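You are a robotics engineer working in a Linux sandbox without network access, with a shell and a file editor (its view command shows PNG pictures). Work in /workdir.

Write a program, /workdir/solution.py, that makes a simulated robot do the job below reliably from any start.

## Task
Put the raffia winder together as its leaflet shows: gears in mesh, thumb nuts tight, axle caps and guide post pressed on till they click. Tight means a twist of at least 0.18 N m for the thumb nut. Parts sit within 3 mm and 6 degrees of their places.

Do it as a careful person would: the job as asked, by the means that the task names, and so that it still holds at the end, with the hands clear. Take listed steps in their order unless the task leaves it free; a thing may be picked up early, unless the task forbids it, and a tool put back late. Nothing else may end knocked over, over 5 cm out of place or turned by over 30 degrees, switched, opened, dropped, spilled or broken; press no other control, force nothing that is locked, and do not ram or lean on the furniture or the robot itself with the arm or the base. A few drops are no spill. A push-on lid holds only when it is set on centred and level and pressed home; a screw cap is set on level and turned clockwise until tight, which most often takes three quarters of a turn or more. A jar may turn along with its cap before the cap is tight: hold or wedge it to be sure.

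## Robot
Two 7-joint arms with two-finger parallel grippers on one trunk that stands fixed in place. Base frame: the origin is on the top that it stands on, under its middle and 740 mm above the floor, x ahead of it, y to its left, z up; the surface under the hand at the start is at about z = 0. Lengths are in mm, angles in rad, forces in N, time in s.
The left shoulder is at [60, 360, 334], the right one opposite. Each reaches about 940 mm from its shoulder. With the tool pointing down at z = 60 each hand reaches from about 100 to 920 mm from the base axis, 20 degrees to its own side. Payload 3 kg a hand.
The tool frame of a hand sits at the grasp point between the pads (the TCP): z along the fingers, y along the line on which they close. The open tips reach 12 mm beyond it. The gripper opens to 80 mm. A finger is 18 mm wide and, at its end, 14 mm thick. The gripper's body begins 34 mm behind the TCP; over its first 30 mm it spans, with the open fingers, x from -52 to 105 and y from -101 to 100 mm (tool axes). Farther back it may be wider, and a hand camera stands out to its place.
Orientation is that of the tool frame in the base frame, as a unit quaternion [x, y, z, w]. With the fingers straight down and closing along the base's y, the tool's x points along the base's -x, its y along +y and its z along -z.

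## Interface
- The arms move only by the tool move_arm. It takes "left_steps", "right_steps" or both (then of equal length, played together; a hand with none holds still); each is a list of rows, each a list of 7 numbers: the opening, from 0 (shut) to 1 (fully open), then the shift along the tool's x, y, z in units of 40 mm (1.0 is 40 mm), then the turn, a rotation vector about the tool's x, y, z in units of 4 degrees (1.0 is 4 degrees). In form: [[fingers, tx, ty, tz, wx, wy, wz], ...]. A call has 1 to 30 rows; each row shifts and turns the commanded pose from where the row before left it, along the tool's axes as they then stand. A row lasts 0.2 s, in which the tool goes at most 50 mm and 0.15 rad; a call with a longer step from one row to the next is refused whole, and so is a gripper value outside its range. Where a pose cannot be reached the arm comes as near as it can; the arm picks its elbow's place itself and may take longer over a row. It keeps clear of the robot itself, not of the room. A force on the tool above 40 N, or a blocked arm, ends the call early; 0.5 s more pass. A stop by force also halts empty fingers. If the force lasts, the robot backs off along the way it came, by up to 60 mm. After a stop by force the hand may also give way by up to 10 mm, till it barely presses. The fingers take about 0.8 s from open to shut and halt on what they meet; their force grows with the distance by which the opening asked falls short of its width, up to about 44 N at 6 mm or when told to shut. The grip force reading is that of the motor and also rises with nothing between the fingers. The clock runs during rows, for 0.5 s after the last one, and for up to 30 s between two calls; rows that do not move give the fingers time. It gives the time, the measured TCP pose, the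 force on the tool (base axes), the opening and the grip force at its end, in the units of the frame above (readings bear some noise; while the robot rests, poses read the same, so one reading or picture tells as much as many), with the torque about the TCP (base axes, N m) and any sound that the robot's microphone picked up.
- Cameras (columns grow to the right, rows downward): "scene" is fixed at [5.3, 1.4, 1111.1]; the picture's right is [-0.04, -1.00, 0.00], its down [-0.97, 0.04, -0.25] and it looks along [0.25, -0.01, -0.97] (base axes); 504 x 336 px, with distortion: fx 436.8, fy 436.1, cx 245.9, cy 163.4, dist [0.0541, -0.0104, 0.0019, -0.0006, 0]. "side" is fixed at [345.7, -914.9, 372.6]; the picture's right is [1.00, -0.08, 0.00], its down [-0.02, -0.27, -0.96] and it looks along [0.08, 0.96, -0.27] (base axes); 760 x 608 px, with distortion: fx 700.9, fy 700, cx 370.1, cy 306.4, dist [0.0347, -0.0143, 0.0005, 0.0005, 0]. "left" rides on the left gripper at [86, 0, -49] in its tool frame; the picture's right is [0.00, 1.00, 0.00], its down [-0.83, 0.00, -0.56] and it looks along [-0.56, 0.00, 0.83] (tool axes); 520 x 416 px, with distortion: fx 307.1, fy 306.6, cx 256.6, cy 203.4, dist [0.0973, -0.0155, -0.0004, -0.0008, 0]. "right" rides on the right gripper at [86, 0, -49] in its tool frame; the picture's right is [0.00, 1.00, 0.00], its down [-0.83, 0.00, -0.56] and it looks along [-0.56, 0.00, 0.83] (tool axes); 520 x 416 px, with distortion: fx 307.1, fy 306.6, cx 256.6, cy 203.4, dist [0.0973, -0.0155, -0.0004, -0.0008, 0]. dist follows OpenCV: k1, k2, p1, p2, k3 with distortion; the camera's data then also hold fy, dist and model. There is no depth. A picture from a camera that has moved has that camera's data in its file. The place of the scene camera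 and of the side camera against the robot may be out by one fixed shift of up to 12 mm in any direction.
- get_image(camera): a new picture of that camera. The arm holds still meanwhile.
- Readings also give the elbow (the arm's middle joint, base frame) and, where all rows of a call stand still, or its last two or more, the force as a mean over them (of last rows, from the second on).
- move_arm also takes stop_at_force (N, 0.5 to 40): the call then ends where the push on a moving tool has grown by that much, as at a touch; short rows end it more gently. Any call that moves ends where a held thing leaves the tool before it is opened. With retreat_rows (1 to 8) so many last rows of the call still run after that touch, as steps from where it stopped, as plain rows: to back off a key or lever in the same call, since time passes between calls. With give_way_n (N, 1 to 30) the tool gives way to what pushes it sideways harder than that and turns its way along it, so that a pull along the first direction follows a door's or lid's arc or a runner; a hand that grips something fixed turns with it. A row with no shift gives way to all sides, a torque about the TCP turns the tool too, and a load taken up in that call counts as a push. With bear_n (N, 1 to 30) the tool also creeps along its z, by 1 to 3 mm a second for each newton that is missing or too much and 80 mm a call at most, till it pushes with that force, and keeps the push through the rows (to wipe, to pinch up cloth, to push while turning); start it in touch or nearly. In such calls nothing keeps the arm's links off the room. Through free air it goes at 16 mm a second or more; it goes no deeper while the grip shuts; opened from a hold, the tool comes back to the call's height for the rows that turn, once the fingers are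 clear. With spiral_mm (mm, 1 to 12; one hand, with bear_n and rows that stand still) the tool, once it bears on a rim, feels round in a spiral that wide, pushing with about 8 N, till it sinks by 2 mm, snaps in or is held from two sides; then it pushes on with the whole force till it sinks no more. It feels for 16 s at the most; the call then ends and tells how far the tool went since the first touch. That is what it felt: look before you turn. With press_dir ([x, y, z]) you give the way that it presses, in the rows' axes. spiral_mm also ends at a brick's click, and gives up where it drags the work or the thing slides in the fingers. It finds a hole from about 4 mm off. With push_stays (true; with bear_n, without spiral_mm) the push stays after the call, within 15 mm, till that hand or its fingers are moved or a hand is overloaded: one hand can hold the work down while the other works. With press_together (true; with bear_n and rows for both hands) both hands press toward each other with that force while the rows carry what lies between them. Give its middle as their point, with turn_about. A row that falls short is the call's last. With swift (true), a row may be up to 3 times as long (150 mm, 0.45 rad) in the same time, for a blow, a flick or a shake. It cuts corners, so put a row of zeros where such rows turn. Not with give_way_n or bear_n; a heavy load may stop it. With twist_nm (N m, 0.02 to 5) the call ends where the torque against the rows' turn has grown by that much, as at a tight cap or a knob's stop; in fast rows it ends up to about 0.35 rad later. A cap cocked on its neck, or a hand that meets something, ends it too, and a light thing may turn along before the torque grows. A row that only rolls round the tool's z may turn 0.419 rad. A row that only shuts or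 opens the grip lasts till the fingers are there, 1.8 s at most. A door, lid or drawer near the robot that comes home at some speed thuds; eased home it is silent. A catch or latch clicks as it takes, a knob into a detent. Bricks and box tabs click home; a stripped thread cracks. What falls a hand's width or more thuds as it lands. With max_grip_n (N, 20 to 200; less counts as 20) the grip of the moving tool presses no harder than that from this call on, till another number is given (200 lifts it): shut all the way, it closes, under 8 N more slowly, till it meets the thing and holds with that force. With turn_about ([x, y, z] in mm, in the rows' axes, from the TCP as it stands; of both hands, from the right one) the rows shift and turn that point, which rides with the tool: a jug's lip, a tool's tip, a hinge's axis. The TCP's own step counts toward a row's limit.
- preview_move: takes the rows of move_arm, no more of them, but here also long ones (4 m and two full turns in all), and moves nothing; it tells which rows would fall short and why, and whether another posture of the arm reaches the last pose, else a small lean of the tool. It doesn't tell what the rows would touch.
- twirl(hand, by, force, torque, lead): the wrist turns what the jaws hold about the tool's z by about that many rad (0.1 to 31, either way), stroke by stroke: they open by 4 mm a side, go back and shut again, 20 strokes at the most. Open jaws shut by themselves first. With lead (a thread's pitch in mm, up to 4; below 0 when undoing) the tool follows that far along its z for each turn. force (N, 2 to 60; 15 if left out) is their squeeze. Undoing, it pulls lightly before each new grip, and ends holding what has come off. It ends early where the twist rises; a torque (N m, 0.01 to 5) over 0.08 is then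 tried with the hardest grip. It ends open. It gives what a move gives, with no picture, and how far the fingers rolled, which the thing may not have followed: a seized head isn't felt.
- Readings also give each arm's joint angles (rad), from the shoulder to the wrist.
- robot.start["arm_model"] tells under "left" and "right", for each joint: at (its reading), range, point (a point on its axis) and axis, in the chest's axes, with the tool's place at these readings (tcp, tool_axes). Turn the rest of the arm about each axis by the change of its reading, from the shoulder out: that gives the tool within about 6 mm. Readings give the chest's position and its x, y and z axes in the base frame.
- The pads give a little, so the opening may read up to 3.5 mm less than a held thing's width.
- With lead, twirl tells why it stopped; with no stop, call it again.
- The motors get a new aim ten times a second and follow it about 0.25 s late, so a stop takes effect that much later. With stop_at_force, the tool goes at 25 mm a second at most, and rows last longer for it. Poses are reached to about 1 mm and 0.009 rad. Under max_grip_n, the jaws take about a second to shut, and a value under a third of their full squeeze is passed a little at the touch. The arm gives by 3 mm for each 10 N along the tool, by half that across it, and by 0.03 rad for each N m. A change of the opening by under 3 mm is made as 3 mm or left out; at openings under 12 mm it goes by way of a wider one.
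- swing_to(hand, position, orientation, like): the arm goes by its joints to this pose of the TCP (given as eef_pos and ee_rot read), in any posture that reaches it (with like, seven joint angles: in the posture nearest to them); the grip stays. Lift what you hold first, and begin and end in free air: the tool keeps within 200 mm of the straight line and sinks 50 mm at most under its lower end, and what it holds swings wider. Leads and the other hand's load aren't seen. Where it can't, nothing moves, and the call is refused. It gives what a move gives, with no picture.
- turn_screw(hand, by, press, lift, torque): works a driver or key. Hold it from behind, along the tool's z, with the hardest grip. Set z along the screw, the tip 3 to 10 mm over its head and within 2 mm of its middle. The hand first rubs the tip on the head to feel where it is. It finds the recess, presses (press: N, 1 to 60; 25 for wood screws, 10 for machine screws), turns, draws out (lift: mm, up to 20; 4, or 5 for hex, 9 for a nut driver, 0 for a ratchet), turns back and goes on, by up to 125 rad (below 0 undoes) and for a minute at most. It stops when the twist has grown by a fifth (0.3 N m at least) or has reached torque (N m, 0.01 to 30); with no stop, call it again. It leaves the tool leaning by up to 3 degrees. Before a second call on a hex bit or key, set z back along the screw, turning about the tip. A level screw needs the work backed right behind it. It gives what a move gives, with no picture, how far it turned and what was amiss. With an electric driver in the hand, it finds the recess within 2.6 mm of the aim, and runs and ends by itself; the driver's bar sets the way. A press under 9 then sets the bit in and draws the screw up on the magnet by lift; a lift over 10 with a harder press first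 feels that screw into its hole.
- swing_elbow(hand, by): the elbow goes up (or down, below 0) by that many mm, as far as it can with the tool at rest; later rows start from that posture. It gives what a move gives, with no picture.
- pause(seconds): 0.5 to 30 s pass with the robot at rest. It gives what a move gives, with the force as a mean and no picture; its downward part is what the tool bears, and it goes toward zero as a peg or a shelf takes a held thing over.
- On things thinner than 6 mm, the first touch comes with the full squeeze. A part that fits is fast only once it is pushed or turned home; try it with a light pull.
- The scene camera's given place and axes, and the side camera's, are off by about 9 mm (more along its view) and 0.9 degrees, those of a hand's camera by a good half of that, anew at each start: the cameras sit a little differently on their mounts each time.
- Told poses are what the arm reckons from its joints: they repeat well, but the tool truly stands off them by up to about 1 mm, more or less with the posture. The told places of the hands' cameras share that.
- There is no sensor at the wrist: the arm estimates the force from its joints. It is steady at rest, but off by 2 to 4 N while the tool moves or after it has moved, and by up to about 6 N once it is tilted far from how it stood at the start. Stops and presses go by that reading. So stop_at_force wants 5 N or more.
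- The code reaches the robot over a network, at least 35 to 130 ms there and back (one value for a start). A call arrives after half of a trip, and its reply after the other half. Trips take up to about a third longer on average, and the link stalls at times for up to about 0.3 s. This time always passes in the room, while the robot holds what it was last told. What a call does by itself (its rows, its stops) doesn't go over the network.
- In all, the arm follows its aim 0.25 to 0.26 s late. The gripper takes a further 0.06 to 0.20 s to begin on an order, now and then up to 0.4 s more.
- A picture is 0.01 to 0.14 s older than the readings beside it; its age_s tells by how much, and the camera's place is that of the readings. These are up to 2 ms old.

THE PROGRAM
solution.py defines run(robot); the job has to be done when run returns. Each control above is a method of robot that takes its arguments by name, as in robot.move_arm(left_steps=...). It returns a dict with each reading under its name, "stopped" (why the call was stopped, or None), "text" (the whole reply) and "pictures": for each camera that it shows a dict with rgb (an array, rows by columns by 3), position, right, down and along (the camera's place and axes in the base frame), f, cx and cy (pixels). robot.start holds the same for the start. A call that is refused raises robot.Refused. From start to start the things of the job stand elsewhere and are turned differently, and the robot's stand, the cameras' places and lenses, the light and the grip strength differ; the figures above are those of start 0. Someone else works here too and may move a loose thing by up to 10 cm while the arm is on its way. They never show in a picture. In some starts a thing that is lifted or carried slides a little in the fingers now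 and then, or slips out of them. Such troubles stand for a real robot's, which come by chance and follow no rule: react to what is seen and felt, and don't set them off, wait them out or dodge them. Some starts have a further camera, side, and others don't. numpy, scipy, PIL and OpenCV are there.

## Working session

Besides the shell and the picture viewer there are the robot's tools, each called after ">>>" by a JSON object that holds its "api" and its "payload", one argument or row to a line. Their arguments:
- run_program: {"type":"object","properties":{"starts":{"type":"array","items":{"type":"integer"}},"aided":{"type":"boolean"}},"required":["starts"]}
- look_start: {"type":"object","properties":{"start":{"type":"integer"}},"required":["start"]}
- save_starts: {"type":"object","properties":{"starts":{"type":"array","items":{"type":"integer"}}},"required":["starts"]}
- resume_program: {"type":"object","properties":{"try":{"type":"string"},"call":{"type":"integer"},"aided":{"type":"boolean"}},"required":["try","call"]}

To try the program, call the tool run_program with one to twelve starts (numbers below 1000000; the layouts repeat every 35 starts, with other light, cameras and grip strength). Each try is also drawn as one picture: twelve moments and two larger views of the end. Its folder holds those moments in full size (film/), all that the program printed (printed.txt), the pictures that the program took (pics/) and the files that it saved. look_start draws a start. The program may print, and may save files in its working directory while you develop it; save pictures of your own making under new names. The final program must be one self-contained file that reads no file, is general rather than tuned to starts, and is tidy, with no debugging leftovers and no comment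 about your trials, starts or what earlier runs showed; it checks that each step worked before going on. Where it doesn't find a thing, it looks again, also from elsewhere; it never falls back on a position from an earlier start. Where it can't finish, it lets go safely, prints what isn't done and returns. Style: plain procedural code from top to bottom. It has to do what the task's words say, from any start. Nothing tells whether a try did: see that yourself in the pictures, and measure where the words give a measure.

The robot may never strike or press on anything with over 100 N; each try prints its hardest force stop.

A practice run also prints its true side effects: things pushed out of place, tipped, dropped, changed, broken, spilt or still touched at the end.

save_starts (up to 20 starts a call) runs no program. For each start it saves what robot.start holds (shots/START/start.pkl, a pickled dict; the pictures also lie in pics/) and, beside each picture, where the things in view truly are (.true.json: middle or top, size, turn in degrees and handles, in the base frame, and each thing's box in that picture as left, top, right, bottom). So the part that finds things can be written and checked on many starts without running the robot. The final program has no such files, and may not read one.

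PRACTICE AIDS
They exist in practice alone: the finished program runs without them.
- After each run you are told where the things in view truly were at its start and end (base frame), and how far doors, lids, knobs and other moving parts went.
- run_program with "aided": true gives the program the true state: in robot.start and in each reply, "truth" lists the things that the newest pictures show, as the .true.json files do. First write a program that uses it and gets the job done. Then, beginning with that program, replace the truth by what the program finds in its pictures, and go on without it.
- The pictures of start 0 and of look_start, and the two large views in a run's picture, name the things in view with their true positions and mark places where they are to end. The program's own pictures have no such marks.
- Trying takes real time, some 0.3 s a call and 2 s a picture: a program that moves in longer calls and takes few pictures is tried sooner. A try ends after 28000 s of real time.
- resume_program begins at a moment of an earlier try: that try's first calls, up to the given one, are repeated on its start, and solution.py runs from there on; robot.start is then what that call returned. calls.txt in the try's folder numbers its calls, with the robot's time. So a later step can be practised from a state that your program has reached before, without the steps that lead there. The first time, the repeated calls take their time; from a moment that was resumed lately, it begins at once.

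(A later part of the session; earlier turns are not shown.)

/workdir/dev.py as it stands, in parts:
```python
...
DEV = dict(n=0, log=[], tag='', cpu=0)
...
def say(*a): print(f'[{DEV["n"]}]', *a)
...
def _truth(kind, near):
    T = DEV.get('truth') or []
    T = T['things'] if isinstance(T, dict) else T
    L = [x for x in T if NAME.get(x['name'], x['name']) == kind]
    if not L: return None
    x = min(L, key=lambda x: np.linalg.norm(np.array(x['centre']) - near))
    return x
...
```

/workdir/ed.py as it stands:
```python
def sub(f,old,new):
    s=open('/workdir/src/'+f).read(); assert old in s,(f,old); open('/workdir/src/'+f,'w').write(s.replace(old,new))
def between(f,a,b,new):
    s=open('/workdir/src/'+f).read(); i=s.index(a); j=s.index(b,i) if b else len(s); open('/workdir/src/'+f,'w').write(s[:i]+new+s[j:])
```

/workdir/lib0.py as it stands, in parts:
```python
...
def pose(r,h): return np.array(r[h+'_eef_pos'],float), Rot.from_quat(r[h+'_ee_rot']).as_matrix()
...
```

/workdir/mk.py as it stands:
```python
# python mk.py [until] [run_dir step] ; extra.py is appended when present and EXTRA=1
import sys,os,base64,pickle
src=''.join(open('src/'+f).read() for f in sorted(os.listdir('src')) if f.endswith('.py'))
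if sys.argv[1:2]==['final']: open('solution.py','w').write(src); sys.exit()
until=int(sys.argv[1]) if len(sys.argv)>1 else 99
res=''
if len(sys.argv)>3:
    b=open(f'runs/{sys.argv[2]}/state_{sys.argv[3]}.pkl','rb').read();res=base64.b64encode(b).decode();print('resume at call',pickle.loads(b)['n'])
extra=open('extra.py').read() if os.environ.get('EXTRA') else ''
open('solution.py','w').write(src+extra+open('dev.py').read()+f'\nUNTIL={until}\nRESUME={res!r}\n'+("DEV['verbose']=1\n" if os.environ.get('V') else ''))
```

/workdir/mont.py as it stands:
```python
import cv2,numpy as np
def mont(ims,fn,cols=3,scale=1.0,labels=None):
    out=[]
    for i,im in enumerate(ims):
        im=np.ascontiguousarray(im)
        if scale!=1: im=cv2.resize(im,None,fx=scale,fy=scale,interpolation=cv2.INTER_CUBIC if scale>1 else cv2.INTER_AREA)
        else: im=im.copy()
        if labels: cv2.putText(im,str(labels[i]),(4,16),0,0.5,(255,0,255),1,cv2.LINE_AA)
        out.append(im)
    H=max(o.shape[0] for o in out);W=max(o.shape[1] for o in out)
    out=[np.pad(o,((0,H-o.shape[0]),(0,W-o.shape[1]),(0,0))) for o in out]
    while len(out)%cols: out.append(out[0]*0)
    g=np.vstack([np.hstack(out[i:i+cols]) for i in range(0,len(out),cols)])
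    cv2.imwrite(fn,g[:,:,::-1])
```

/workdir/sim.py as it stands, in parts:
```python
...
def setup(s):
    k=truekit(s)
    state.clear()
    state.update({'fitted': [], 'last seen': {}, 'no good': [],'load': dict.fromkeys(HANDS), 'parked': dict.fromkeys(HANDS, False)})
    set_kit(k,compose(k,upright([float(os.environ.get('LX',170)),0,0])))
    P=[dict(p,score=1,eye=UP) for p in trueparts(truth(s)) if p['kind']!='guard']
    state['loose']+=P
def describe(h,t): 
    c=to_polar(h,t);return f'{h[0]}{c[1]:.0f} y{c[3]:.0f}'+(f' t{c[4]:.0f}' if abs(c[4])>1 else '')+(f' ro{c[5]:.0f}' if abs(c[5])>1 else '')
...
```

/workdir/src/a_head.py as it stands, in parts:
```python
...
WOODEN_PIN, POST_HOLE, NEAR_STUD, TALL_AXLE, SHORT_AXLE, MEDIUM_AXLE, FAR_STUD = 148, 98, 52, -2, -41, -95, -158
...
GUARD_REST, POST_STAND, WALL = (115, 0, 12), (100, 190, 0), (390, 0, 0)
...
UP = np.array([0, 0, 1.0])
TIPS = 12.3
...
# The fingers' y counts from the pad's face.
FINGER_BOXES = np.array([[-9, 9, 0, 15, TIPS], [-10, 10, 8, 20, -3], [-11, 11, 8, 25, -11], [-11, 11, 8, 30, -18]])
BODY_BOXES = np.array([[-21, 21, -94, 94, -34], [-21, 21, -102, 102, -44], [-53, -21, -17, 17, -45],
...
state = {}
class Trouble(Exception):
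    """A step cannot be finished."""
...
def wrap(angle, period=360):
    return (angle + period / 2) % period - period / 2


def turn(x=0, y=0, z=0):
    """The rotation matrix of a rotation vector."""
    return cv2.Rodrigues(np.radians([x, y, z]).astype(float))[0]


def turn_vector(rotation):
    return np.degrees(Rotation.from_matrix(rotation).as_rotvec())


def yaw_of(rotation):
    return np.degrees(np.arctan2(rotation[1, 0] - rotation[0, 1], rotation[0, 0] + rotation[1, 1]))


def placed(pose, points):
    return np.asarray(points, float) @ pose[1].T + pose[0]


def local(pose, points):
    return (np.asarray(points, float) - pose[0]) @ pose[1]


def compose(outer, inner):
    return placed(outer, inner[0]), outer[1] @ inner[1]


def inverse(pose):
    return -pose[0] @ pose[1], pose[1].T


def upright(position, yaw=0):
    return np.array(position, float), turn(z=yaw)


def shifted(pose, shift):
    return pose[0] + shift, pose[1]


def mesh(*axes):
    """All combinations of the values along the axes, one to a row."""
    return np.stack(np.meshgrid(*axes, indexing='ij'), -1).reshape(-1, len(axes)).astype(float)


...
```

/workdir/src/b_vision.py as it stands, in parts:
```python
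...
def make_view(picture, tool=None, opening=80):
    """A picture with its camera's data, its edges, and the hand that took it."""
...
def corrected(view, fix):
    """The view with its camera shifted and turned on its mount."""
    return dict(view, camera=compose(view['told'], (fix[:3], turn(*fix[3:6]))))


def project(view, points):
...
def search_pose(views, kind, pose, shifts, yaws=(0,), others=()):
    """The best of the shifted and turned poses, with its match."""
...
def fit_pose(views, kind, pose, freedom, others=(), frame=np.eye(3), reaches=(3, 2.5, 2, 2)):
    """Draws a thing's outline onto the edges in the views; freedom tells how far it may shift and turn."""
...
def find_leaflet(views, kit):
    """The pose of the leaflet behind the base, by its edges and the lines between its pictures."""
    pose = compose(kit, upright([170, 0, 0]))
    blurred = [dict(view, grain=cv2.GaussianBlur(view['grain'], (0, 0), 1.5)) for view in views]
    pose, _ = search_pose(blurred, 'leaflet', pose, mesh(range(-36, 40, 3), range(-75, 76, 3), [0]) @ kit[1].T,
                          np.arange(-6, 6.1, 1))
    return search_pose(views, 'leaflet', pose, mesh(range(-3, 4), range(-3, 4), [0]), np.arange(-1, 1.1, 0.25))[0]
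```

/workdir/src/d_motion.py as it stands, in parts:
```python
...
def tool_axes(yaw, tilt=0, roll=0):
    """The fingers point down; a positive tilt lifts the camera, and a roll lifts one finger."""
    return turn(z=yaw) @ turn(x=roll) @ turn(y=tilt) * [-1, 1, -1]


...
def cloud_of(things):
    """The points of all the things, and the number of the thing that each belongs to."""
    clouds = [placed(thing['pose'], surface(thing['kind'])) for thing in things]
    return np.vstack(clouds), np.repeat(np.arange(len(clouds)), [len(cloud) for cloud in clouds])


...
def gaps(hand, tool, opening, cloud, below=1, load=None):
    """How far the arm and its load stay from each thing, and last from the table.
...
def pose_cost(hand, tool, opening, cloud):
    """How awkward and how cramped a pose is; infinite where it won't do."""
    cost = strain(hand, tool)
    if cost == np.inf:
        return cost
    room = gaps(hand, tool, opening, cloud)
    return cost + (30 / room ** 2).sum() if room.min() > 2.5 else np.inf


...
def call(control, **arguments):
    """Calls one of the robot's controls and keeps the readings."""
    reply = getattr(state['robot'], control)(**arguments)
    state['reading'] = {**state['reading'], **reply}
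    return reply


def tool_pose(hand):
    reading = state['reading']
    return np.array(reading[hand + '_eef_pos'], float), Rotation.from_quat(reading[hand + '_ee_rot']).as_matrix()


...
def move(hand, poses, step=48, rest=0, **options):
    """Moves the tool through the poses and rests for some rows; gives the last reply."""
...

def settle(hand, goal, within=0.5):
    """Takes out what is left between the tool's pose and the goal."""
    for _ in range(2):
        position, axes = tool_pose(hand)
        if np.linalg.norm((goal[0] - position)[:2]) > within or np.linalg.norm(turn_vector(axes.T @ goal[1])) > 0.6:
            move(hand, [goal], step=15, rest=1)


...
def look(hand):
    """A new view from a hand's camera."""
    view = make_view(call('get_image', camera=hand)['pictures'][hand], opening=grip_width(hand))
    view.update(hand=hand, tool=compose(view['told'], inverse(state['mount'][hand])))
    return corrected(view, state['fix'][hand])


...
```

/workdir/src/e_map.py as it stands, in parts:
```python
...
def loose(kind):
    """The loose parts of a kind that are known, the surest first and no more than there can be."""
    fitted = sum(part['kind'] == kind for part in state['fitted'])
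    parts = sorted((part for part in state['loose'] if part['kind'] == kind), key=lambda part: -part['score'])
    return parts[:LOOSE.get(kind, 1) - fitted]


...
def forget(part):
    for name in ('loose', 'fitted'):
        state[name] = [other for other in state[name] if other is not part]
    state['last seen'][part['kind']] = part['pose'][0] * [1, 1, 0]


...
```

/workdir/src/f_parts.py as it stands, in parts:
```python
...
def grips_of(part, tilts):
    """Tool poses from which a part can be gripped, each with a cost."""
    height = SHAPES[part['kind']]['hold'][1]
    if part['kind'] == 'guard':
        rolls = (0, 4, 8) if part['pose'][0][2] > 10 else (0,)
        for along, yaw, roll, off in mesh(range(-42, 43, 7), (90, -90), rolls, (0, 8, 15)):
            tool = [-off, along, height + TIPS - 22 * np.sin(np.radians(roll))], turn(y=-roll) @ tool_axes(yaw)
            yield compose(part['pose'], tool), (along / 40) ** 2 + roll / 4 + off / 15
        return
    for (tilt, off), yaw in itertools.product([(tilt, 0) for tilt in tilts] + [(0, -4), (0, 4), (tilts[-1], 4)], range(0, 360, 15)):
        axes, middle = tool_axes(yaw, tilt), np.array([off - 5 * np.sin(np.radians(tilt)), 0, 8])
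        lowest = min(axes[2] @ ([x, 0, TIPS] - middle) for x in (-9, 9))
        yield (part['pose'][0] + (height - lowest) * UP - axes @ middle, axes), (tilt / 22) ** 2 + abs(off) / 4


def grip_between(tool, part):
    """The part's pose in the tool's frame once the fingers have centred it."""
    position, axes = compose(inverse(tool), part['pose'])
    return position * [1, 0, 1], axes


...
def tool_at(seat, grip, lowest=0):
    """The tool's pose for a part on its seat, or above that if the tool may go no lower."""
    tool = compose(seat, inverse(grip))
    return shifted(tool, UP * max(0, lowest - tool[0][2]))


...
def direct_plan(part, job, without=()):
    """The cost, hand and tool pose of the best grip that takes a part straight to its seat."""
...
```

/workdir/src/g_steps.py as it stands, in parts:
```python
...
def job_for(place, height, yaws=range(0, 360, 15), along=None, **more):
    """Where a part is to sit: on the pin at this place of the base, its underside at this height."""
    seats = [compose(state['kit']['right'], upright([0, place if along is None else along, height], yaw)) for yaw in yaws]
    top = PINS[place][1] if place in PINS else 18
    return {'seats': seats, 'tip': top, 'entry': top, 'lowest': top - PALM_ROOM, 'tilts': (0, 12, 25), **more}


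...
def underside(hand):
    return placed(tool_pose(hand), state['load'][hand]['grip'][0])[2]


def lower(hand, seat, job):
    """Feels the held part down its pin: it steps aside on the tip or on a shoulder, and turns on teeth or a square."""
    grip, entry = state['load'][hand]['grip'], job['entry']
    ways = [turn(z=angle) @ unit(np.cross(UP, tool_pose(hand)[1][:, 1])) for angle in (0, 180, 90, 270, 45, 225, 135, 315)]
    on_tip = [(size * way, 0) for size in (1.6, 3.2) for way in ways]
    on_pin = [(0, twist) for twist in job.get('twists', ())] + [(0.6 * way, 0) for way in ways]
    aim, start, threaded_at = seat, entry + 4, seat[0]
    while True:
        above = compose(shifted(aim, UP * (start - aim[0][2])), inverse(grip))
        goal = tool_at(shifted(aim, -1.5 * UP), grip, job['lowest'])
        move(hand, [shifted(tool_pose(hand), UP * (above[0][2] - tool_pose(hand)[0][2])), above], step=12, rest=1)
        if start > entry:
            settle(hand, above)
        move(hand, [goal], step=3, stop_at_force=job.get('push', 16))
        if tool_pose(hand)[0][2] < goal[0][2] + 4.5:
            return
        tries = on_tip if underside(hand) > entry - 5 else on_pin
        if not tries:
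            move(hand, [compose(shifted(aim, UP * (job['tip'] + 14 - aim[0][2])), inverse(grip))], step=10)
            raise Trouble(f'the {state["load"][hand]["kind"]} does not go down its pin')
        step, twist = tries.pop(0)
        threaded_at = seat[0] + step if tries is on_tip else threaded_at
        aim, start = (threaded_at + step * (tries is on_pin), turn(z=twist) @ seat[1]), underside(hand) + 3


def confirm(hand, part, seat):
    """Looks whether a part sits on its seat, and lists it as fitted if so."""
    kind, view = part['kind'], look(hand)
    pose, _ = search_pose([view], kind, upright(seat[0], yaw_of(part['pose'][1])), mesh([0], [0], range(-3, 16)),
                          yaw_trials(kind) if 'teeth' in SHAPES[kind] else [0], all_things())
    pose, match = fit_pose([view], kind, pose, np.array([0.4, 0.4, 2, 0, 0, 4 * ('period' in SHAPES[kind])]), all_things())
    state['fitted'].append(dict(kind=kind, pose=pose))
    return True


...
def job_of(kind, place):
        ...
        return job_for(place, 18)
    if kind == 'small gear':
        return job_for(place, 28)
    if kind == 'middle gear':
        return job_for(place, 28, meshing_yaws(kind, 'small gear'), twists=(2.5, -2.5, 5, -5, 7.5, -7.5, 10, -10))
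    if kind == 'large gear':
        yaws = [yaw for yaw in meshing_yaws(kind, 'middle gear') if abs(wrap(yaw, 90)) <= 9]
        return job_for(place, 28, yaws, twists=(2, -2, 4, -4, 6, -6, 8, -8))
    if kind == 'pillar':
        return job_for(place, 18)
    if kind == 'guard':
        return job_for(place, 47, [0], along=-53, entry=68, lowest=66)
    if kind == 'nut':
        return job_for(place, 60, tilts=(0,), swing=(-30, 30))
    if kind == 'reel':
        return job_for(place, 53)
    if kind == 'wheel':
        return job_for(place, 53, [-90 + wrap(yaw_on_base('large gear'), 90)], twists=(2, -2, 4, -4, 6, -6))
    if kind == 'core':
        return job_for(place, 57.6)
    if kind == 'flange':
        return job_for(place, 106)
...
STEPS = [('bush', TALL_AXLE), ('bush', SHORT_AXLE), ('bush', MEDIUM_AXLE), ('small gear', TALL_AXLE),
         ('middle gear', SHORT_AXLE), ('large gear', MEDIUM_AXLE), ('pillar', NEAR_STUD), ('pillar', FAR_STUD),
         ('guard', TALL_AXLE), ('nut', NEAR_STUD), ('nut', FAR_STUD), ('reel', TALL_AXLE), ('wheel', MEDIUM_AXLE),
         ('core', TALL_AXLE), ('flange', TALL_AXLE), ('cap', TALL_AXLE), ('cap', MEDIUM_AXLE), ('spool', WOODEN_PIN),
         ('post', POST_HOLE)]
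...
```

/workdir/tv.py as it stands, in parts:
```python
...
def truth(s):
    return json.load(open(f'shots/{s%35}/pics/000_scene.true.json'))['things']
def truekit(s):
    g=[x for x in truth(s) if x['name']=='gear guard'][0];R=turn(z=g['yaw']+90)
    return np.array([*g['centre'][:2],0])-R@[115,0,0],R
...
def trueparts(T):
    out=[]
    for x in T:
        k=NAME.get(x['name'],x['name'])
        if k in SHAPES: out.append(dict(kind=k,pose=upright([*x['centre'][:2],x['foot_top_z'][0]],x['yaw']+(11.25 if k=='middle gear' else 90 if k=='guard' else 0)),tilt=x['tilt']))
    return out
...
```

```bash
cd /workdir; export OMP_NUM_THREADS=1 OPENBLAS_NUM_THREADS=1; cat > q.py <<'E'
from tv import *
from scipy.optimize import least_squares
out={}
for s in range(35):
    st=pickle.load(open(f'shots/{s}/start.pkl','rb'));v=make_view(st['pictures']['scene']);k=truekit(s)
    P=trueparts(truth(s));fix=np.zeros(6)
    P=[p for p in P if p['kind'] not in('guard',)]+[dict(kind='base',pose=k),dict(kind='guard',pose=compose(k,upright(GUARD_REST)))]
    T=truth(s);C=np.array([x['centre'] for x in T]);B=np.array([x['box'] if 'box' in x else [v_ for k_,v_ in x.items() if 'box' in k_][0] for x in T]);U=(B[:,:2]+B[:,2:])/2
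    r=least_squares(lambda f:np.r_[(project(corrected(v,f),C)-U).ravel(),f/[8,8,8,1,1,1]],fix,loss='soft_l1',f_scale=0.7);fix=r.x
    vc=corrected(v,fix)
    b,m=fit_pose([vc],'guard',P[-1]['pose'],np.array([3,3,0,0,0,0.01]))
    l=find_leaflet([vc],k);sc=search_pose([vc],'leaflet',l,np.zeros((1,3)))[1]
    out[s]=(local(k,l[0]),wrap(yaw_of(l[1])-yaw_of(k[1])))
    print(s,local(k,l[0]-(b[0]-P[-1]['pose'][0]))[:2].round(),round(out[s][1],1),round(sc,2),(b[0]-P[-1]['pose'][0])[:2].round(1))
pickle.dump(out,open('leaflets.pkl','wb'))
E
python q.py
```

```text
0 [171.  13.] -0.5 0.61 [2.3 1. ]
1 [178.  -0.] 0.0 0.46 [2.5 1.2]
2 [179.   0.] 0.2 0.55 [2.4 1.9]Traceback (most recent call last):
  File "/workdir/q.py", line 8, in <module>
    T=truth(s);C=np.array([x['centre'] for x in T]);B=np.array([x['box'] if 'box' in x else [v_ for k_,v_ in x.items() if 'box' in k_][0] for x in T]);U=(B[:,:2]+B[:,2:])/2
                                                                                            ~~~~~~~~~~~~~~~~~~~~~~~~~~~~~~~~~~~~~~~~~~^^^
IndexError: list index out of range
```

```bash
cd /workdir; export OMP_NUM_THREADS=1 OPENBLAS_NUM_THREADS=1; sed -i "s/T=truth(s);C=/T=[x for x in truth(s) if any('box' in k_ for k_ in x)];C=/" q.py; python q.py | paste - - - 
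```

```text
0 [171.  13.] -0.5 0.61 [2.3 1. ]	1 [178.  -0.] 0.0 0.46 [2.5 1.2]	2 [179.   0.] 0.2 0.55 [2.4 1.9]
3 [166. -63.] -1.0 0.3 [ 3.2 -0.2]	4 [178.   0.] -0.2 0.47 [1.8 1.8]	5 [181. -27.] -0.5 0.57 [2.1 1. ]
6 [164. -11.] -0.2 0.52 [2.  1.4]	7 [174.  10.] -1.0 0.4 [0.3 2. ]	8 [170. -30.] 1.0 0.57 [1.9 0.8]
9 [179.   0.] 0.0 0.51 [2.9 2. ]	10 [181. -34.] 0.2 0.55 [2.  0.5]	11 [176.  24.] 1.2 0.6 [2.2 1.2]
12 [173. -19.] -2.5 0.52 [1.4 0.5]	13 [178.   1.] 0.0 0.55 [1.1 2. ]	14 [166.  64.] -2.2 0.59 [1.9 1.6]
15 [165. -68.] 1.0 0.45 [1.8 1.1]	16 [166. -32.] 3.0 0.42 [1.  2.1]	17 [180.  -5.] 0.2 0.54 [2.7 1.3]
18 [154.  11.] 0.0 0.62 [1.5 0.2]	19 [178.   4.] -0.2 0.38 [2.5 0.3]	20 [173.  -2.] -1.5 0.55 [ 1.7 -2.4]
21 [179.  -0.] 0.0 0.62 [1.9 1.2]	22 [175.  77.] 1.5 0.45 [2.8 0.6]	23 [178.  -0.] 0.2 0.59 [1.5 1.2]
24 [170.  26.] 1.8 0.46 [1.9 1.5]	25 [170.   6.] -0.2 0.6 [1.9 0.9]	26 [179.  -0.] 0.0 0.57 [0.1 2.3]
27 [178.   2.] 0.0 0.58 [1.7 1.5]	28 [175. -17.] 1.2 0.5 [-0.1  2.2]	29 [167.   2.] -0.2 0.52 [2.1 0.5]
30 [165.  -1.] 2.0 0.57 [1.8 1.5]	31 [179.  -0.] 0.0 0.61 [1.5 1.4]	32 [160.  26.] -0.5 0.5 [3.2 1.2]
33 [178.  -0.] -1.2 0.55 [1.8 1. ]	34 [178. -27.] -2.0 0.48 [3.7 0.3]	
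```

```bash
cd /workdir; export OMP_NUM_THREADS=1 OPENBLAS_NUM_THREADS=1; cat > q.py <<'E'
from sim import *
setup(0);part=loose('guard')[0]
th=[t for t in state['fixed'] if t['kind'] in('base','leaflet','rest')];cl=cloud_of(th);print([t['kind'] for t in th])
for roll in (0,4,8,10,12):
  for off in (0,8,15):
    tool=compose(part['pose'],([-off,-35,1+TIPS-(22+off/2)*np.sin(np.radians(roll))],turn(y=-roll)@tool_axes(90)))
    print(roll,off,gaps('right',tool,80,cl).round(1),'finger low',placed(tool,[[0,55,TIPS],[0,-55,TIPS]])[:,2].min().round(1))
E
LX=154 python q.py
```

```text
['base', 'leaflet', 'rest', 'rest']
0 0 [10.9  0.  99.  99.  59.3] finger low 13.0
0 8 [ 4.6  0.  99.  99.  59.3] finger low 13.0
0 15 [ 3.   0.  99.  99.  59.3] finger low 13.0
4 0 [ 4.6  0.  27.  76.1 51.1] finger low 7.7
4 8 [ 3.   0.  26.1 75.9 50.8] finger low 7.4
4 15 [ 3.   0.  26.1 75.7 50.6] finger low 7.1
8 0 [ 3.   0.  26.9 73.8 42.8] finger low 2.4
8 8 [ 3.   0.  26.2 73.5 42.3] finger low 1.8
8 15 [ 0.   1.6 26.2 73.4 41.8] finger low 1.4
10 0 [ 3.   0.  26.9 72.7 38.6] finger low -0.2
10 8 [ 1.6  0.4 26.3 72.2 37.9] finger low -0.9
10 15 [ 0.   4.2 26.3 72.2 37.3] finger low -1.5
12 0 [ 2.3  0.  26.9 71.7 34.4] finger low -2.7
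12 8 [ 0.   1.  26.4 71.1 33.6] finger low -3.6
12 15 [ 0.   6.9 26.4 71.1 32.9] finger low -4.3
```

```bash
cd /workdir; export OMP_NUM_THREADS=1 OPENBLAS_NUM_THREADS=1; cat > q.py <<'E'
from ed import *
sub('a_head.py',"FINGER_BOXES = np.array([[-9, 9, 0, 15, TIPS], [-10, 10, 8, 20, -3], [-11, 11, 8, 25, -11], [-11, 11, 8, 30, -18]])",
"""FINGER_BOXES = np.array([[-9, 9, 0, 15, TIPS], [-10, 10, 8, 17, -3], [-10, 10, 8, 20, -6], [-11, 11, 8, 25, -11],
                         [-11, 11, 8, 30, -18]])""")
sub('d_motion.py',"if room.min() > 2.5 else","if room.min() > 0.5 else")
sub('f_parts.py',"height + TIPS - 22 * np.sin(np.radians(roll))]","height + TIPS - (22 + off / 2) * np.sin(np.radians(roll))]")
sub('d_motion.py',"def settle(hand, goal, within=0.5):","def settle(hand, goal):")
sub('d_motion.py',"""    for _ in range(2):
        position, axes = tool_pose(hand)
        if np.linalg.norm((goal[0] - position)[:2]) > within or np.linalg.norm(turn_vector(axes.T @ goal[1])) > 0.6:
""","""    for _ in range(3):
        position, axes = tool_pose(hand)
        if np.linalg.norm((goal[0] - position)[:2]) > 0.4 or np.linalg.norm(turn_vector(axes.T @ goal[1])) > 0.3:
""")
between('g_steps.py','def lower(','def confirm','''def lower(hand, seat, job):
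    """Feels the held part down its pin: it circles on the tip, and turns on teeth or on a square."""
    grip, twists, spirals = state['load'][hand]['grip'], list(job.get('twists', ())), [2.5, 4]
    above = compose(shifted(seat, UP * (job['entry'] + 4 - seat[0][2])), inverse(grip))
    move(hand, [above], step=12, rest=1)
    settle(hand, above)
    depth = tool_at(seat, grip, job['lowest'] + 1.5)[0][2]
    while tool_pose(hand)[0][2] > depth + 3:
        tool = tool_pose(hand)
        move(hand, [shifted(tool, UP * (depth - 1.5 - tool[0][2]))], step=3, stop_at_force=job.get('push', 14))
        part = compose(tool_pose(hand), grip)
        if tool_pose(hand)[0][2] < depth + 3:
            break
        if part[0][2] < job['entry'] - 4 and twists:
            lifted = [shifted(part, 3 * UP), (part[0] + 3 * UP, turn(z=twists.pop(0)) @ seat[1])]
            move(hand, [compose(pose, inverse(grip)) for pose in lifted], step=12, rest=1)
        elif spirals:
            move(hand, [], rest=2, bear_n=9, spiral_mm=spirals.pop(0), press_dir=(-UP @ tool[1]).tolist())
        else:
            move(hand, [shifted(tool, UP * (job['tip'] + 14 - underside(hand)))], step=10)
            raise Trouble(f'the {state["load"][hand]["kind"]} does not go down its pin')


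''')
sub('g_steps.py',"""    if kind == 'pillar':
        return job_for(place, 18)
    if kind == 'guard':
        return job_for(place, 47, [0], along=-53, entry=68, lowest=66)
    if kind == 'nut':
        return job_for(place, 60,""","""    if kind == 'pillar':
        return job_for(place, 18, entry=52.5)
    if kind == 'guard':
        return job_for(place, 46, [0], along=-53, entry=52.5, lowest=0)
    if kind == 'nut':
        return job_for(place, 53,""")
sub('g_steps.py',"('nut', NEAR_STUD), ('nut', FAR_STUD)","('nut', FAR_STUD), ('nut', NEAR_STUD)")
E
python q.py; cat > extra.py <<'E'

def screw(hand, seat):
    DEV['verbose']=1
    look(hand); say('nut',_truth('nut',seat[0]))
    call('move_arm',**{hand+'_steps':[[0,0,0,0,0,0,0]]*2},bear_n=5)
    for i in range(4):
        look(hand); say('nut',_truth('nut',seat[0]), 'q',state['reading'][hand+'_joint angles'])
        r=call('twirl',hand=hand,by=1.3 if i<2 else 6,lead=1.0,torque=0.3)
        say(r['stopped'], yaw_of(tool_pose(hand)[1]*[-1,1,-1]))
    look(hand); say('nut',_truth('nut',seat[0]))
    raise KeyboardInterrupt
_job_of=job_of
def job_of(kind,place):
    j=_job_of(kind,place)
    if kind=='nut': j['finish']=screw
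    return j
E
cat > q.py <<'E'
from sim import *
for s in [0,3,7,14,18,32]:
    setup(s)
    for kind,place in STEPS[:8]:
        part=loose(kind)[0];forget(part)
        state['fitted'].append(dict(kind=kind,pose=job_for(place,28 if 'gear' in kind else 18)['seats'][0]))
    job=job_of('guard',TALL_AXLE)
    part=loose('guard')[0]
    c,h,t=direct_plan(part,job)
    print(s,f' | {c:.1f} '+(describe(h,t)+str(grip_between(t,part)[0].round()) if h else ''),end='')
print()
E
for x in 154 160 170 180; do LX=$x python q.py; done;  EXTRA=1 V=1 python mk.py 10 019_start0 8
```

```text
0  | inf 3  | inf 7  | inf 14  | inf 18  | inf 32  | inf 
0  | 22.8 r572 y48 ro-4[-42.  -0.  12.]3  | 23.6 r433 y79 ro-4[-42.  -0.  12.]7  | 22.6 r435 y-2 ro-4[-42.  -0.  12.]14  | 22.8 r572 y48 ro-4[-42.  -0.  12.]18  | 22.8 r511 y56 ro-4[-42.  -0.  12.]32  | 22.8 r511 y56 ro-4[-42.  -0.  12.]
0  | 6.7 r577 y48 ro-4[-42.  -0.  12.]3  | 7.5 r440 y79 ro-4[-42.  -0.  12.]7  | 6.5 r435 y-1 ro-4[-42.  -0.  12.]14  | 6.7 r577 y48 ro-4[-42.  -0.  12.]18  | 6.7 r516 y57 ro-4[-42.  -0.  12.]32  | 6.7 r516 y57 ro-4[-42.  -0.  12.]
0  | 4.1 r577 y48[-42.  -0.  13.]3  | 4.5 r440 y79[-42.  -0.  13.]7  | 3.9 r435 y-1[-42.  -0.  13.]14  | 4.1 r577 y48[-42.  -0.  13.]18  | 4.0 r516 y57[-42.  -0.  13.]32  | 4.0 r516 y57[-42.  -0.  13.]
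resume at call 298
```

>>> {"api": "resume_program", "payload": {
  "try": "019_start0",
  "call": 298,
  "aided": true
}}

```text
start 0: the program ran to its end; ended at 583 s after 36 calls; force stops 0; side effects: none; picture: runs/020_start0/film.png
truly, at the start (base frame, mm): brass bush middle [229.0, -190.0, 5.0], turned 81.0 degrees; brass bush middle [347.0, 362.0, 5.0], turned 159.0 degrees; brass bush middle [308.0, -293.0, 5.0], turned -148.0 degrees; large gear middle [498.0, -368.0, 20.0], turned -146.0 degrees; small gear middle [231.0, -357.0, 20.0], turned -77.0 degrees; middle gear middle [374.0, -377.0, 9.0], turned 19.0 degrees; pillar middle [137.0, 217.0, 14.0], turned -54.0 degrees; pillar middle [178.0, 302.0, 14.0], turned -158.0 degrees; gear guard middle [500.0, 65.0, 15.0], turned -90.0 degrees; hand wheel middle [252.0, -92.0, 20.0], turned 174.0 degrees; reel middle [488.0, 344.0, 27.0], turned 20.0 degrees; card core middle [85.0, 220.0, 24.0], turned -173.0 degrees; top flange middle [216.0, 163.0, 9.0], turned -141.0 degrees; small raffia spool middle [179.0, 431.0, 25.0], turned -76.0 degrees; thumb nut middle [244.0, 78.0, 7.0], turned -33.0 degrees; thumb nut middle [393.0, -236.0, 7.0], turned 96.0 degrees
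truly, at the end (base frame, mm): large gear middle [385.0, -30.0, 48.0], turned -90.0 degrees; small gear middle [385.0, 63.0, 48.0], turned 14.0 degrees; middle gear middle [385.0, 24.0, 37.0], turned -88.0 degrees; pillar middle [385.0, -93.0, 32.0], turned 113.0 degrees; gear guard middle [384.0, 13.0, 49.0], turned -90.0 degrees; hand wheel middle [252.0, -92.0, 20.0], turned 174.0 degrees; reel middle [488.0, 344.0, 27.0], turned 20.0 degrees; card core middle [85.0, 220.0, 24.0], turned -173.0 degrees; top flange middle [216.0, 163.0, 9.0], turned -141.0 degrees; small raffia spool middle [179.0, 431.0, 25.0], turned -76.0 degrees; thumb nut middle [244.0, 78.0, 7.0], turned -33.0 degrees; thumb nut middle [385.0, -93.0, 65.0], turned 135.0 degrees; axle cap middle [437.0, -234.0, 10.0], turned 137.0 degrees; axle cap middle [658.0, -209.0, 10.0], turned 1.0 degrees; guide post middle [485.0, 255.0, 51.0], turned -90.0 degrees; leaflet middle [651.0, 76.0, 133.0], turned -91.0 degrees
0.3 -1.3 -0.2] Mz 0.2 w 37.2 |  | 
[323]   move_ r [ 391.7 -236.6   16.6] F [-0.4 -1.1  0. ] Mz 0.19 w 24.5 |  | 
[324]   move_ r [ 392.6 -235.9   77. ] F [ 0.9 -1.3 -1.1] Mz -0.05 w 24.5 |  | 
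[324] pick nut [ 392.4 -236.5   -0.3] r357 y-6 t0 ro0 score 0.73 True w 24.5 err [-0.6 -0.5 -0.5] tilt 0
[326]   move_ r [384.5 -94.3  93.3] F [ 1.  -1.9 -0.3] Mz 0.21 w 24.5 |  | 
[327] grip 0.57 moved [-0.2 -0.  -0.3] [-0.  0.  0.] err [-0.3 -0.5 -0.6] tilt 0
[327] over r419 y21 t0 ro-0 seat [384.5 -93.4  53.5] shift [-0.3  0.1  0.5]
[328]   move_ r [383.8 -94.   83.7] F [ 0.5 -0.7  1.2] Mz 0.23 w 24.5 |  | 
[329]   move_ r [384.7 -94.4  74.8] F [ 0.  -2.5 -1.6] Mz 0.25 w 24.5 | row 5 (right hand): the force on the tool changed by as much as was asked; the comma | 
[330]   move_ r [384.7 -94.4  74.8] F [-0.3 -1.8 -2.4] Mz 0.26 w 24.5 | row 2 (right hand): it sank and bears again, or is held from two sides; the commande | the right tool went since the first touch: [0.0, 0.0, 0.0]
[331]   move_ r [384.7 -94.4  74.7] F [-0.4 -1.9 -2.1] Mz 0.25 w 24.5 | row 3 (right hand): the force on the tool changed by as much as was asked; the comma | 
[332]   move_ r [384.7 -94.4  74.7] F [-0.3 -1.5 -2.4] Mz 0.19 w 24.5 | row 2 (right hand): it sank and bears again, or is held from two sides; the commande | the right tool went since the first touch: [0.0, 0.0, -0.1]
[333]   move_ r [384.7 -94.4  74.7] F [-0.1 -2.1 -2.2] Mz 0.2 w 24.5 | row 3 (right hand): the force on the tool changed by as much as was asked; the comma | 
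[334]   move_ r [384.  -94.8  93.5] F [ 0.1  0.  -1.8] Mz 0.11 w 0.0 | row 2 (right hand): the held thing left the tool; the commanded pose is now the meas | 
Traceback (most recent call last):
  File "solution.py", line 1434, in run
    _run(robot)
    ~~~~^^^^^^^
  File "solution.py", line 1331, in run
    fit(kind, job_of(kind, place))
    ~~~^^^^^^^^^^^^^^^^^^^^^^^^^^^
  File "solution.py", line 1361, in g
    r = f(*a, **k)
  File "solution.py", line 1261, in fit
    lower(hand, seat, job)
    ~~~~~^^^^^^^^^^^^^^^^^
  File "solution.py", line 1361, in g
    r = f(*a, **k)
  File "solution.py", line 1244, in lower
    move(hand, [shifted(tool, UP * (job['tip'] + 14 - underside(hand)))], step=10)
    ~~~~^^^^^^^^^^^^^^^^^^^^^^^^^^^^^^^^^^^^^^^^^^^^^^^^^^^^^^^^^^^^^^^^^^^^^^^^^^
  File "solution.py", line 790, in move
    raise Trouble(f'the {load["kind"]} slipped from the fingers')
<run_path>.Trouble: the nut slipped from the fingers

[334] end t 583.4 cpu 7
```

```bash
cd /workdir; cut -c1-330 runs/020_start0/printed.txt
```

```text
[298] ===== 8 guard t 508.4
[300]   move_ l [321.3 673.8 327.7] F [ 1.3 -0.5  0.9] Mz 0.06 w 25.8 |  | 
[301]   move_ l [290.4 689.3 327.8] F [-0.8  0.3  1.2] Mz 0.19 w 25.8 |  | 
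[303]   move_ r [489.4  22.8  84.3] F [ 1.1 -1.5 -0.5] Mz 0.09 w 80.1 |  | 
[303] ELBOW right [-0.3  0.9  1.1  2.1 -1.2  0.9 -0.1] [341.0, -373.1, 499.9]
[304]   move_ r [489.7  22.6  84.5] F [ 1.1 -1.5 -0.5] Mz 0.09 w 80.1 |  | 
[305]   swing r [490.2  22.6  84.1] F [-0.1 -1.2  1.2] Mz 0.16 w 80.1 |  | right hand out of reach, approached as far as the arm can: row 1
[307]   move_ r [491.7  21.8  25. ] F [ 0.3  0.4 -0.4] Mz 0.2 w 80.1 |  | 
[308]   move_ r [491.7  21.6  25. ] F [-0.4 -0.2  0.8] Mz 0.17 w 43.2 |  | 
[309]   move_ r [489.3  21.5  82.7] F [-0.7 -1.9 -1.6] Mz 0.04 w 43.2 |  | 
[309] pick guard [499.8  63.9  12.4] r577 y48 t0 ro-4 score 1 True w 43.2 err [-0.2 -1.1 -0.1] tilt 0 yawerr -0.1
[311]   move_ r [384.4 -30.9 165.6] F [ 0.6 -0.1 -4.1] Mz 0.27 w 43.2 |  | 
[312] grip 0.26 moved [-0.  -0.1 -0. ] [0.  0.  0.1] err [ 0.3 -1.8 -0.3] tilt 0 yawerr -0.3
[312] over r462 y45 t0 ro-4 seat [384.9  11.5  46. ] shift [-0. -0.  0.]
[313]   move_ r [384.  -30.7  69.6] F [ 0.8 -1.3 -1.3] Mz 0.1 w 43.2 |  | 
[314]   move_ r [384.2 -30.7  69.3] F [ 0.3 -0.6 -1.4] Mz 0.17 w 43.2 |  | 
[315]   move_ r [383.9 -30.7  59.4] F [ 0.8 -1.9  1.5] Mz 0.19 w 43.2 |  | 
[315] lowered to 46.4 off [0.  0.2]
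[316]   move_ r [383.8 -30.7  59.3] F [ 0.9 -1.1 -0.4] Mz 0.16 w 76.2 |  | 
[317]   move_ r [383.7 -30.1 167.5] F [ 1.1  0.  -1.9] Mz -0.13 w 76.2 |  | 
[318] confirm True [-0.5 -0.1  1.5] yaw -0.1 -0.1 score 0 err [ 0.3 -1.5  1. ] tilt 0 yawerr -0.1
[318] ===== 9 nut t 551.4
[320]   move_ r [ 394.5 -234.6   76.3] F [-0.7 -1.   0.3] Mz 0.22 w 37.2 |  | 
[322]   move_ r [ 391.7 -236.6   16.6] F [-0.3 -1.3 -0.2] Mz 0.2 w 37.2 |  | 
[323]   move_ r [ 391.7 -236.6   16.6] F [-0.4 -1.1  0. ] Mz 0.19 w 24.5 |  | 
[324]   move_ r [ 392.6 -235.9   77. ] F [ 0.9 -1.3 -1.1] Mz -0.05 w 24.5 |  | 
[324] pick nut [ 392.4 -236.5   -0.3] r357 y-6 t0 ro0 score 0.73 True w 24.5 err [-0.6 -0.5 -0.5] tilt 0
[326]   move_ r [384.5 -94.3  93.3] F [ 1.  -1.9 -0.3] Mz 0.21 w 24.5 |  | 
[327] grip 0.57 moved [-0.2 -0.  -0.3] [-0.  0.  0.] err [-0.3 -0.5 -0.6] tilt 0
[327] over r419 y21 t0 ro-0 seat [384.5 -93.4  53.5] shift [-0.3  0.1  0.5]
[328]   move_ r [383.8 -94.   83.7] F [ 0.5 -0.7  1.2] Mz 0.23 w 24.5 |  | 
[329]   move_ r [384.7 -94.4  74.8] F [ 0.  -2.5 -1.6] Mz 0.25 w 24.5 | row 5 (right hand): the force on the tool changed by as much as was asked; the comma | 
[330]   move_ r [384.7 -94.4  74.8] F [-0.3 -1.8 -2.4] Mz 0.26 w 24.5 | row 2 (right hand): it sank and bears again, or is held from two sides; the commande | the right tool went since the first touch: [0.0, 0.0, 0.0]
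[331]   move_ r [384.7 -94.4  74.7] F [-0.4 -1.9 -2.1] Mz 0.25 w 24.5 | row 3 (right hand): the force on the tool changed by as much as was asked; the comma | 
[332]   move_ r [384.7 -94.4  74.7] F [-0.3 -1.5 -2.4] Mz 0.19 w 24.5 | row 2 (right hand): it sank and bears again, or is held from two sides; the commande | the right tool went since the first touch: [0.0, 0.0, -0.1]
[333]   move_ r [384.7 -94.4  74.7] F [-0.1 -2.1 -2.2] Mz 0.2 w 24.5 | row 3 (right hand): the force on the tool changed by as much as was asked; the comma | 
[334]   move_ r [384.  -94.8  93.5] F [ 0.1  0.  -1.8] Mz 0.11 w 0.0 | row 2 (right hand): the held thing left the tool; the commanded pose is now the meas | 
Traceback (most recent call last):
  File "solution.py", line 1434, in run
    _run(robot)
    ~~~~^^^^^^^
  File "solution.py", line 1331, in run
    fit(kind, job_of(kind, place))
    ~~~^^^^^^^^^^^^^^^^^^^^^^^^^^^
  File "solution.py", line 1361, in g
    r = f(*a, **k)
  File "solution.py", line 1261, in fit
    lower(hand, seat, job)
    ~~~~~^^^^^^^^^^^^^^^^^
  File "solution.py", line 1361, in g
    r = f(*a, **k)
  File "solution.py", line 1244, in lower
    move(hand, [shifted(tool, UP * (job['tip'] + 14 - underside(hand)))], step=10)
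    ~~~~^^^^^^^^^^^^^^^^^^^^^^^^^^^^^^^^^^^^^^^^^^^^^^^^^^^^^^^^^^^^^^^^^^^^^^^^^^
  File "solution.py", line 790, in move
    raise Trouble(f'the {load["kind"]} slipped from the fingers')
<run_path>.Trouble: the nut slipped from the fingers

[334] end t 583.4 cpu 7
```

```bash
cd /workdir; export OMP_NUM_THREADS=1 OPENBLAS_NUM_THREADS=1; python - <<'E'
from ed import *
sub('g_steps.py',"return job_for(place, 53, tilts=(0,)","return job_for(place, 58, tilts=(0,)")
sub('c_detect.py',"""    return search_pose(views, 'leaflet', pose, mesh(range(-3, 4), range(-3, 4), [0]), np.arange(-1, 1.1, 0.25))[0]""",
"""    pose, _ = search_pose(views, 'leaflet', pose, mesh(range(-3, 4), range(-3, 4), [0]), np.arange(-1, 1.1, 0.25))
    return shifted(pose, kit[1][:, 0] * max(0, GUARD_REST[0] + 43 - local(kit, pose[0])[0]))""")
E
cat > extra.py <<'E'

def screw(hand, seat):
    DEV['verbose']=1
    look(hand); say('nut',_truth('nut',seat[0]))
    for i in range(8):
        r=call('twirl',hand=hand,by=1.3 if i<2 else 3 if i<3 else 12,lead=1.0,torque=0.3)
        say(r['stopped'], yaw_of(tool_pose(hand)[1]*[-1,1,-1]), r['t'])
        look(hand); say('nut',_truth('nut',seat[0]), 'q',state['reading'][hand+'_joint angles'])
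    raise KeyboardInterrupt
_job_of=job_of
def job_of(kind,place):
    j=_job_of(kind,place)
    if kind=='nut': j['finish']=screw
    return j
E
EXTRA=1 V=1 python mk.py 10 020_start0 9
```

```text
resume at call 318
Traceback (most recent call last):
  File "<stdin>", line 3, in <module>
  File "/workdir/ed.py", line 2, in sub
    s=open('/workdir/src/'+f).read(); assert old in s,(f,old); open('/workdir/src/'+f,'w').write(s.replace(old,new))
                                             ^^^^^^^^
AssertionError: ('c_detect.py', "    return search_pose(views, 'leaflet', pose, mesh(range(-3, 4), range(-3, 4), [0]), np.arange(-1, 1.1, 0.25))[0]")
```

>>> {"api": "resume_program", "payload": {
  "try": "020_start0",
  "call": 318,
  "aided": true
}}

```text
start 0: the program ran to its end; ended at 864 s after 31 calls; force stops 0; side effects: none; picture: runs/021_start0/film.png
truly, at the start (base frame, mm): brass bush middle [229.0, -190.0, 5.0], turned 81.0 degrees; brass bush middle [347.0, 362.0, 5.0], turned 159.0 degrees; brass bush middle [308.0, -293.0, 5.0], turned -148.0 degrees; large gear middle [498.0, -368.0, 20.0], turned -146.0 degrees; small gear middle [231.0, -357.0, 20.0], turned -77.0 degrees; middle gear middle [374.0, -377.0, 9.0], turned 19.0 degrees; pillar middle [137.0, 217.0, 14.0], turned -54.0 degrees; pillar middle [178.0, 302.0, 14.0], turned -158.0 degrees; gear guard middle [500.0, 65.0, 15.0], turned -90.0 degrees; hand wheel middle [252.0, -92.0, 20.0], turned 174.0 degrees; reel middle [488.0, 344.0, 27.0], turned 20.0 degrees; card core middle [85.0, 220.0, 24.0], turned -173.0 degrees; top flange middle [216.0, 163.0, 9.0], turned -141.0 degrees; small raffia spool middle [179.0, 431.0, 25.0], turned -76.0 degrees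; thumb nut middle [244.0, 78.0, 7.0], turned -33.0 degrees; thumb nut middle [393.0, -236.0, 7.0], turned 96.0 degrees
truly, at the end (base frame, mm): large gear middle [385.0, -30.0, 48.0], turned -90.0 degrees; small gear middle [385.0, 63.0, 48.0], turned 14.0 degrees; middle gear middle [385.0, 24.0, 37.0], turned -88.0 degrees; pillar middle [385.0, -93.0, 32.0], turned 113.0 degrees; gear guard middle [385.0, 13.0, 49.0], turned -90.0 degrees; hand wheel middle [252.0, -92.0, 20.0], turned 174.0 degrees; reel middle [488.0, 344.0, 27.0], turned 20.0 degrees; card core middle [85.0, 220.0, 24.0], turned -173.0 degrees; top flange middle [216.0, 163.0, 9.0], turned -141.0 degrees; small raffia spool middle [179.0, 431.0, 25.0], turned -76.0 degrees; thumb nut middle [244.0, 78.0, 7.0], turned -33.0 degrees; thumb nut middle [385.0, -93.0, 59.0], turned 149.0 degrees; axle cap middle [437.0, -234.0, 10.0], turned 137.0 degrees; axle cap middle [658.0, -209.0, 10.0], turned 1.0 degrees; guide post middle [485.0, 255.0, 51.0], turned -90.0 degrees; leaflet middle [651.0, 76.0, 133.0], turned -91.0 degrees
6]   twirl r [385.2 -93.8  74. ] F [-0.3 -1.5 -0.3] Mz 0.16 w 38.8 |  | fingers rolled: 1.292 strokes: 2
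[336] None -89.10920017086251 587.9
[337] nut {'name': 'thumb nut', 'centre': [385.0, -93.0, 64.0], 'size': [26.0, 26.0, 14.0], 'yaw': -12.0, 'tilt': 0, 'foot_top_z': [57.0, 71.0]} q [0.953, 0.213, -0.229, 2.651, 0.199, 0.283, 2.091]
[338]   twirl r [385.  -93.6  73.5] F [-0.1 -1.5 -1.2] Mz 0.04 w 38.8 |  | fingers rolled: 3.002 strokes: 3
[338] None -81.2398790898727 613.3
[339] nut {'name': 'thumb nut', 'centre': [385.0, -93.0, 64.0], 'size': [26.0, 26.0, 14.0], 'yaw': 175.0, 'tilt': 0, 'foot_top_z': [57.0, 71.0]} q [1.412, 0.272, -0.623, 2.63, 0.539, 0.321, 1.712]
[340]   twirl r [384.8 -93.5  72. ] F [ 0.3 -0.7 -0.4] Mz 0.18 w 38.8 |  | fingers rolled: 12.008 strokes: 5
[340] None -49.28619043629311 665.6
[341] nut {'name': 'thumb nut', 'centre': [385.0, -93.0, 62.0], 'size': [26.0, 26.0, 14.0], 'yaw': -154.0, 'tilt': 0, 'foot_top_z': [55.0, 69.0]} q [1.042, 0.225, -0.304, 2.653, 0.244, 0.269, 1.372]
[342]   twirl r [385.1 -93.5  69.3] F [1.2 0.3 0.4] Mz 0.14 w 38.8 |  | fingers rolled: 12.008 strokes: 5
[342] None -17.60560891918196 718.1
[343] nut {'name': 'thumb nut', 'centre': [385.0, -93.0, 60.0], 'size': [26.0, 26.0, 14.0], 'yaw': -123.0, 'tilt': 0, 'foot_top_z': [53.0, 67.0]} q [1.066, 0.237, -0.321, 2.648, 0.272, 0.265, 0.798]
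[344]   twirl r [385.2 -93.3  68.4] F [ 0.9 -1.4 -1.6] Mz 0.07 w 39.1 |  | fingers rolled: 12.008 strokes: 6
[344] None 15.174138140665129 773.4
[345] nut {'name': 'thumb nut', 'centre': [385.0, -93.0, 59.0], 'size': [26.0, 26.0, 14.0], 'yaw': 155.0, 'tilt': 0, 'foot_top_z': [52.0, 66.0]} q [0.922, 0.23, -0.199, 2.651, 0.15, 0.258, 0.318]
[346]   twirl r [385.1 -93.4  68. ] F [-0.4 -1.  -0.4] Mz -0.06 w 39.8 | t the wrist rose to the torque asked for | fingers rolled: 3.613 strokes: 4
[346] the twist at the wrist rose to the torque asked for -13.55356566070683 803.5
[347] nut {'name': 'thumb nut', 'centre': [385.0, -93.0, 59.0], 'size': [26.0, 26.0, 14.0], 'yaw': 151.0, 'tilt': 0, 'foot_top_z': [52.0, 66.0]} q [1.012, 0.237, -0.278, 2.648, 0.199, 0.265, 0.787]
[348]   twirl r [385.4 -93.6  68. ] F [ 0.5 -1.5  0.1] Mz 0.17 w 39.1 |  | fingers rolled: 9.582 strokes: 6
[348] None 37.08733867334391 863.5
[349] nut {'name': 'thumb nut', 'centre': [385.0, -93.0, 59.0], 'size': [26.0, 26.0, 14.0], 'yaw': 149.0, 'tilt': 0, 'foot_top_z': [52.0, 66.0]} q [0.635, 0.227, 0.038, 2.648, -0.094, 0.269, 0.117]
[349] end t 863.5 cpu 3
```

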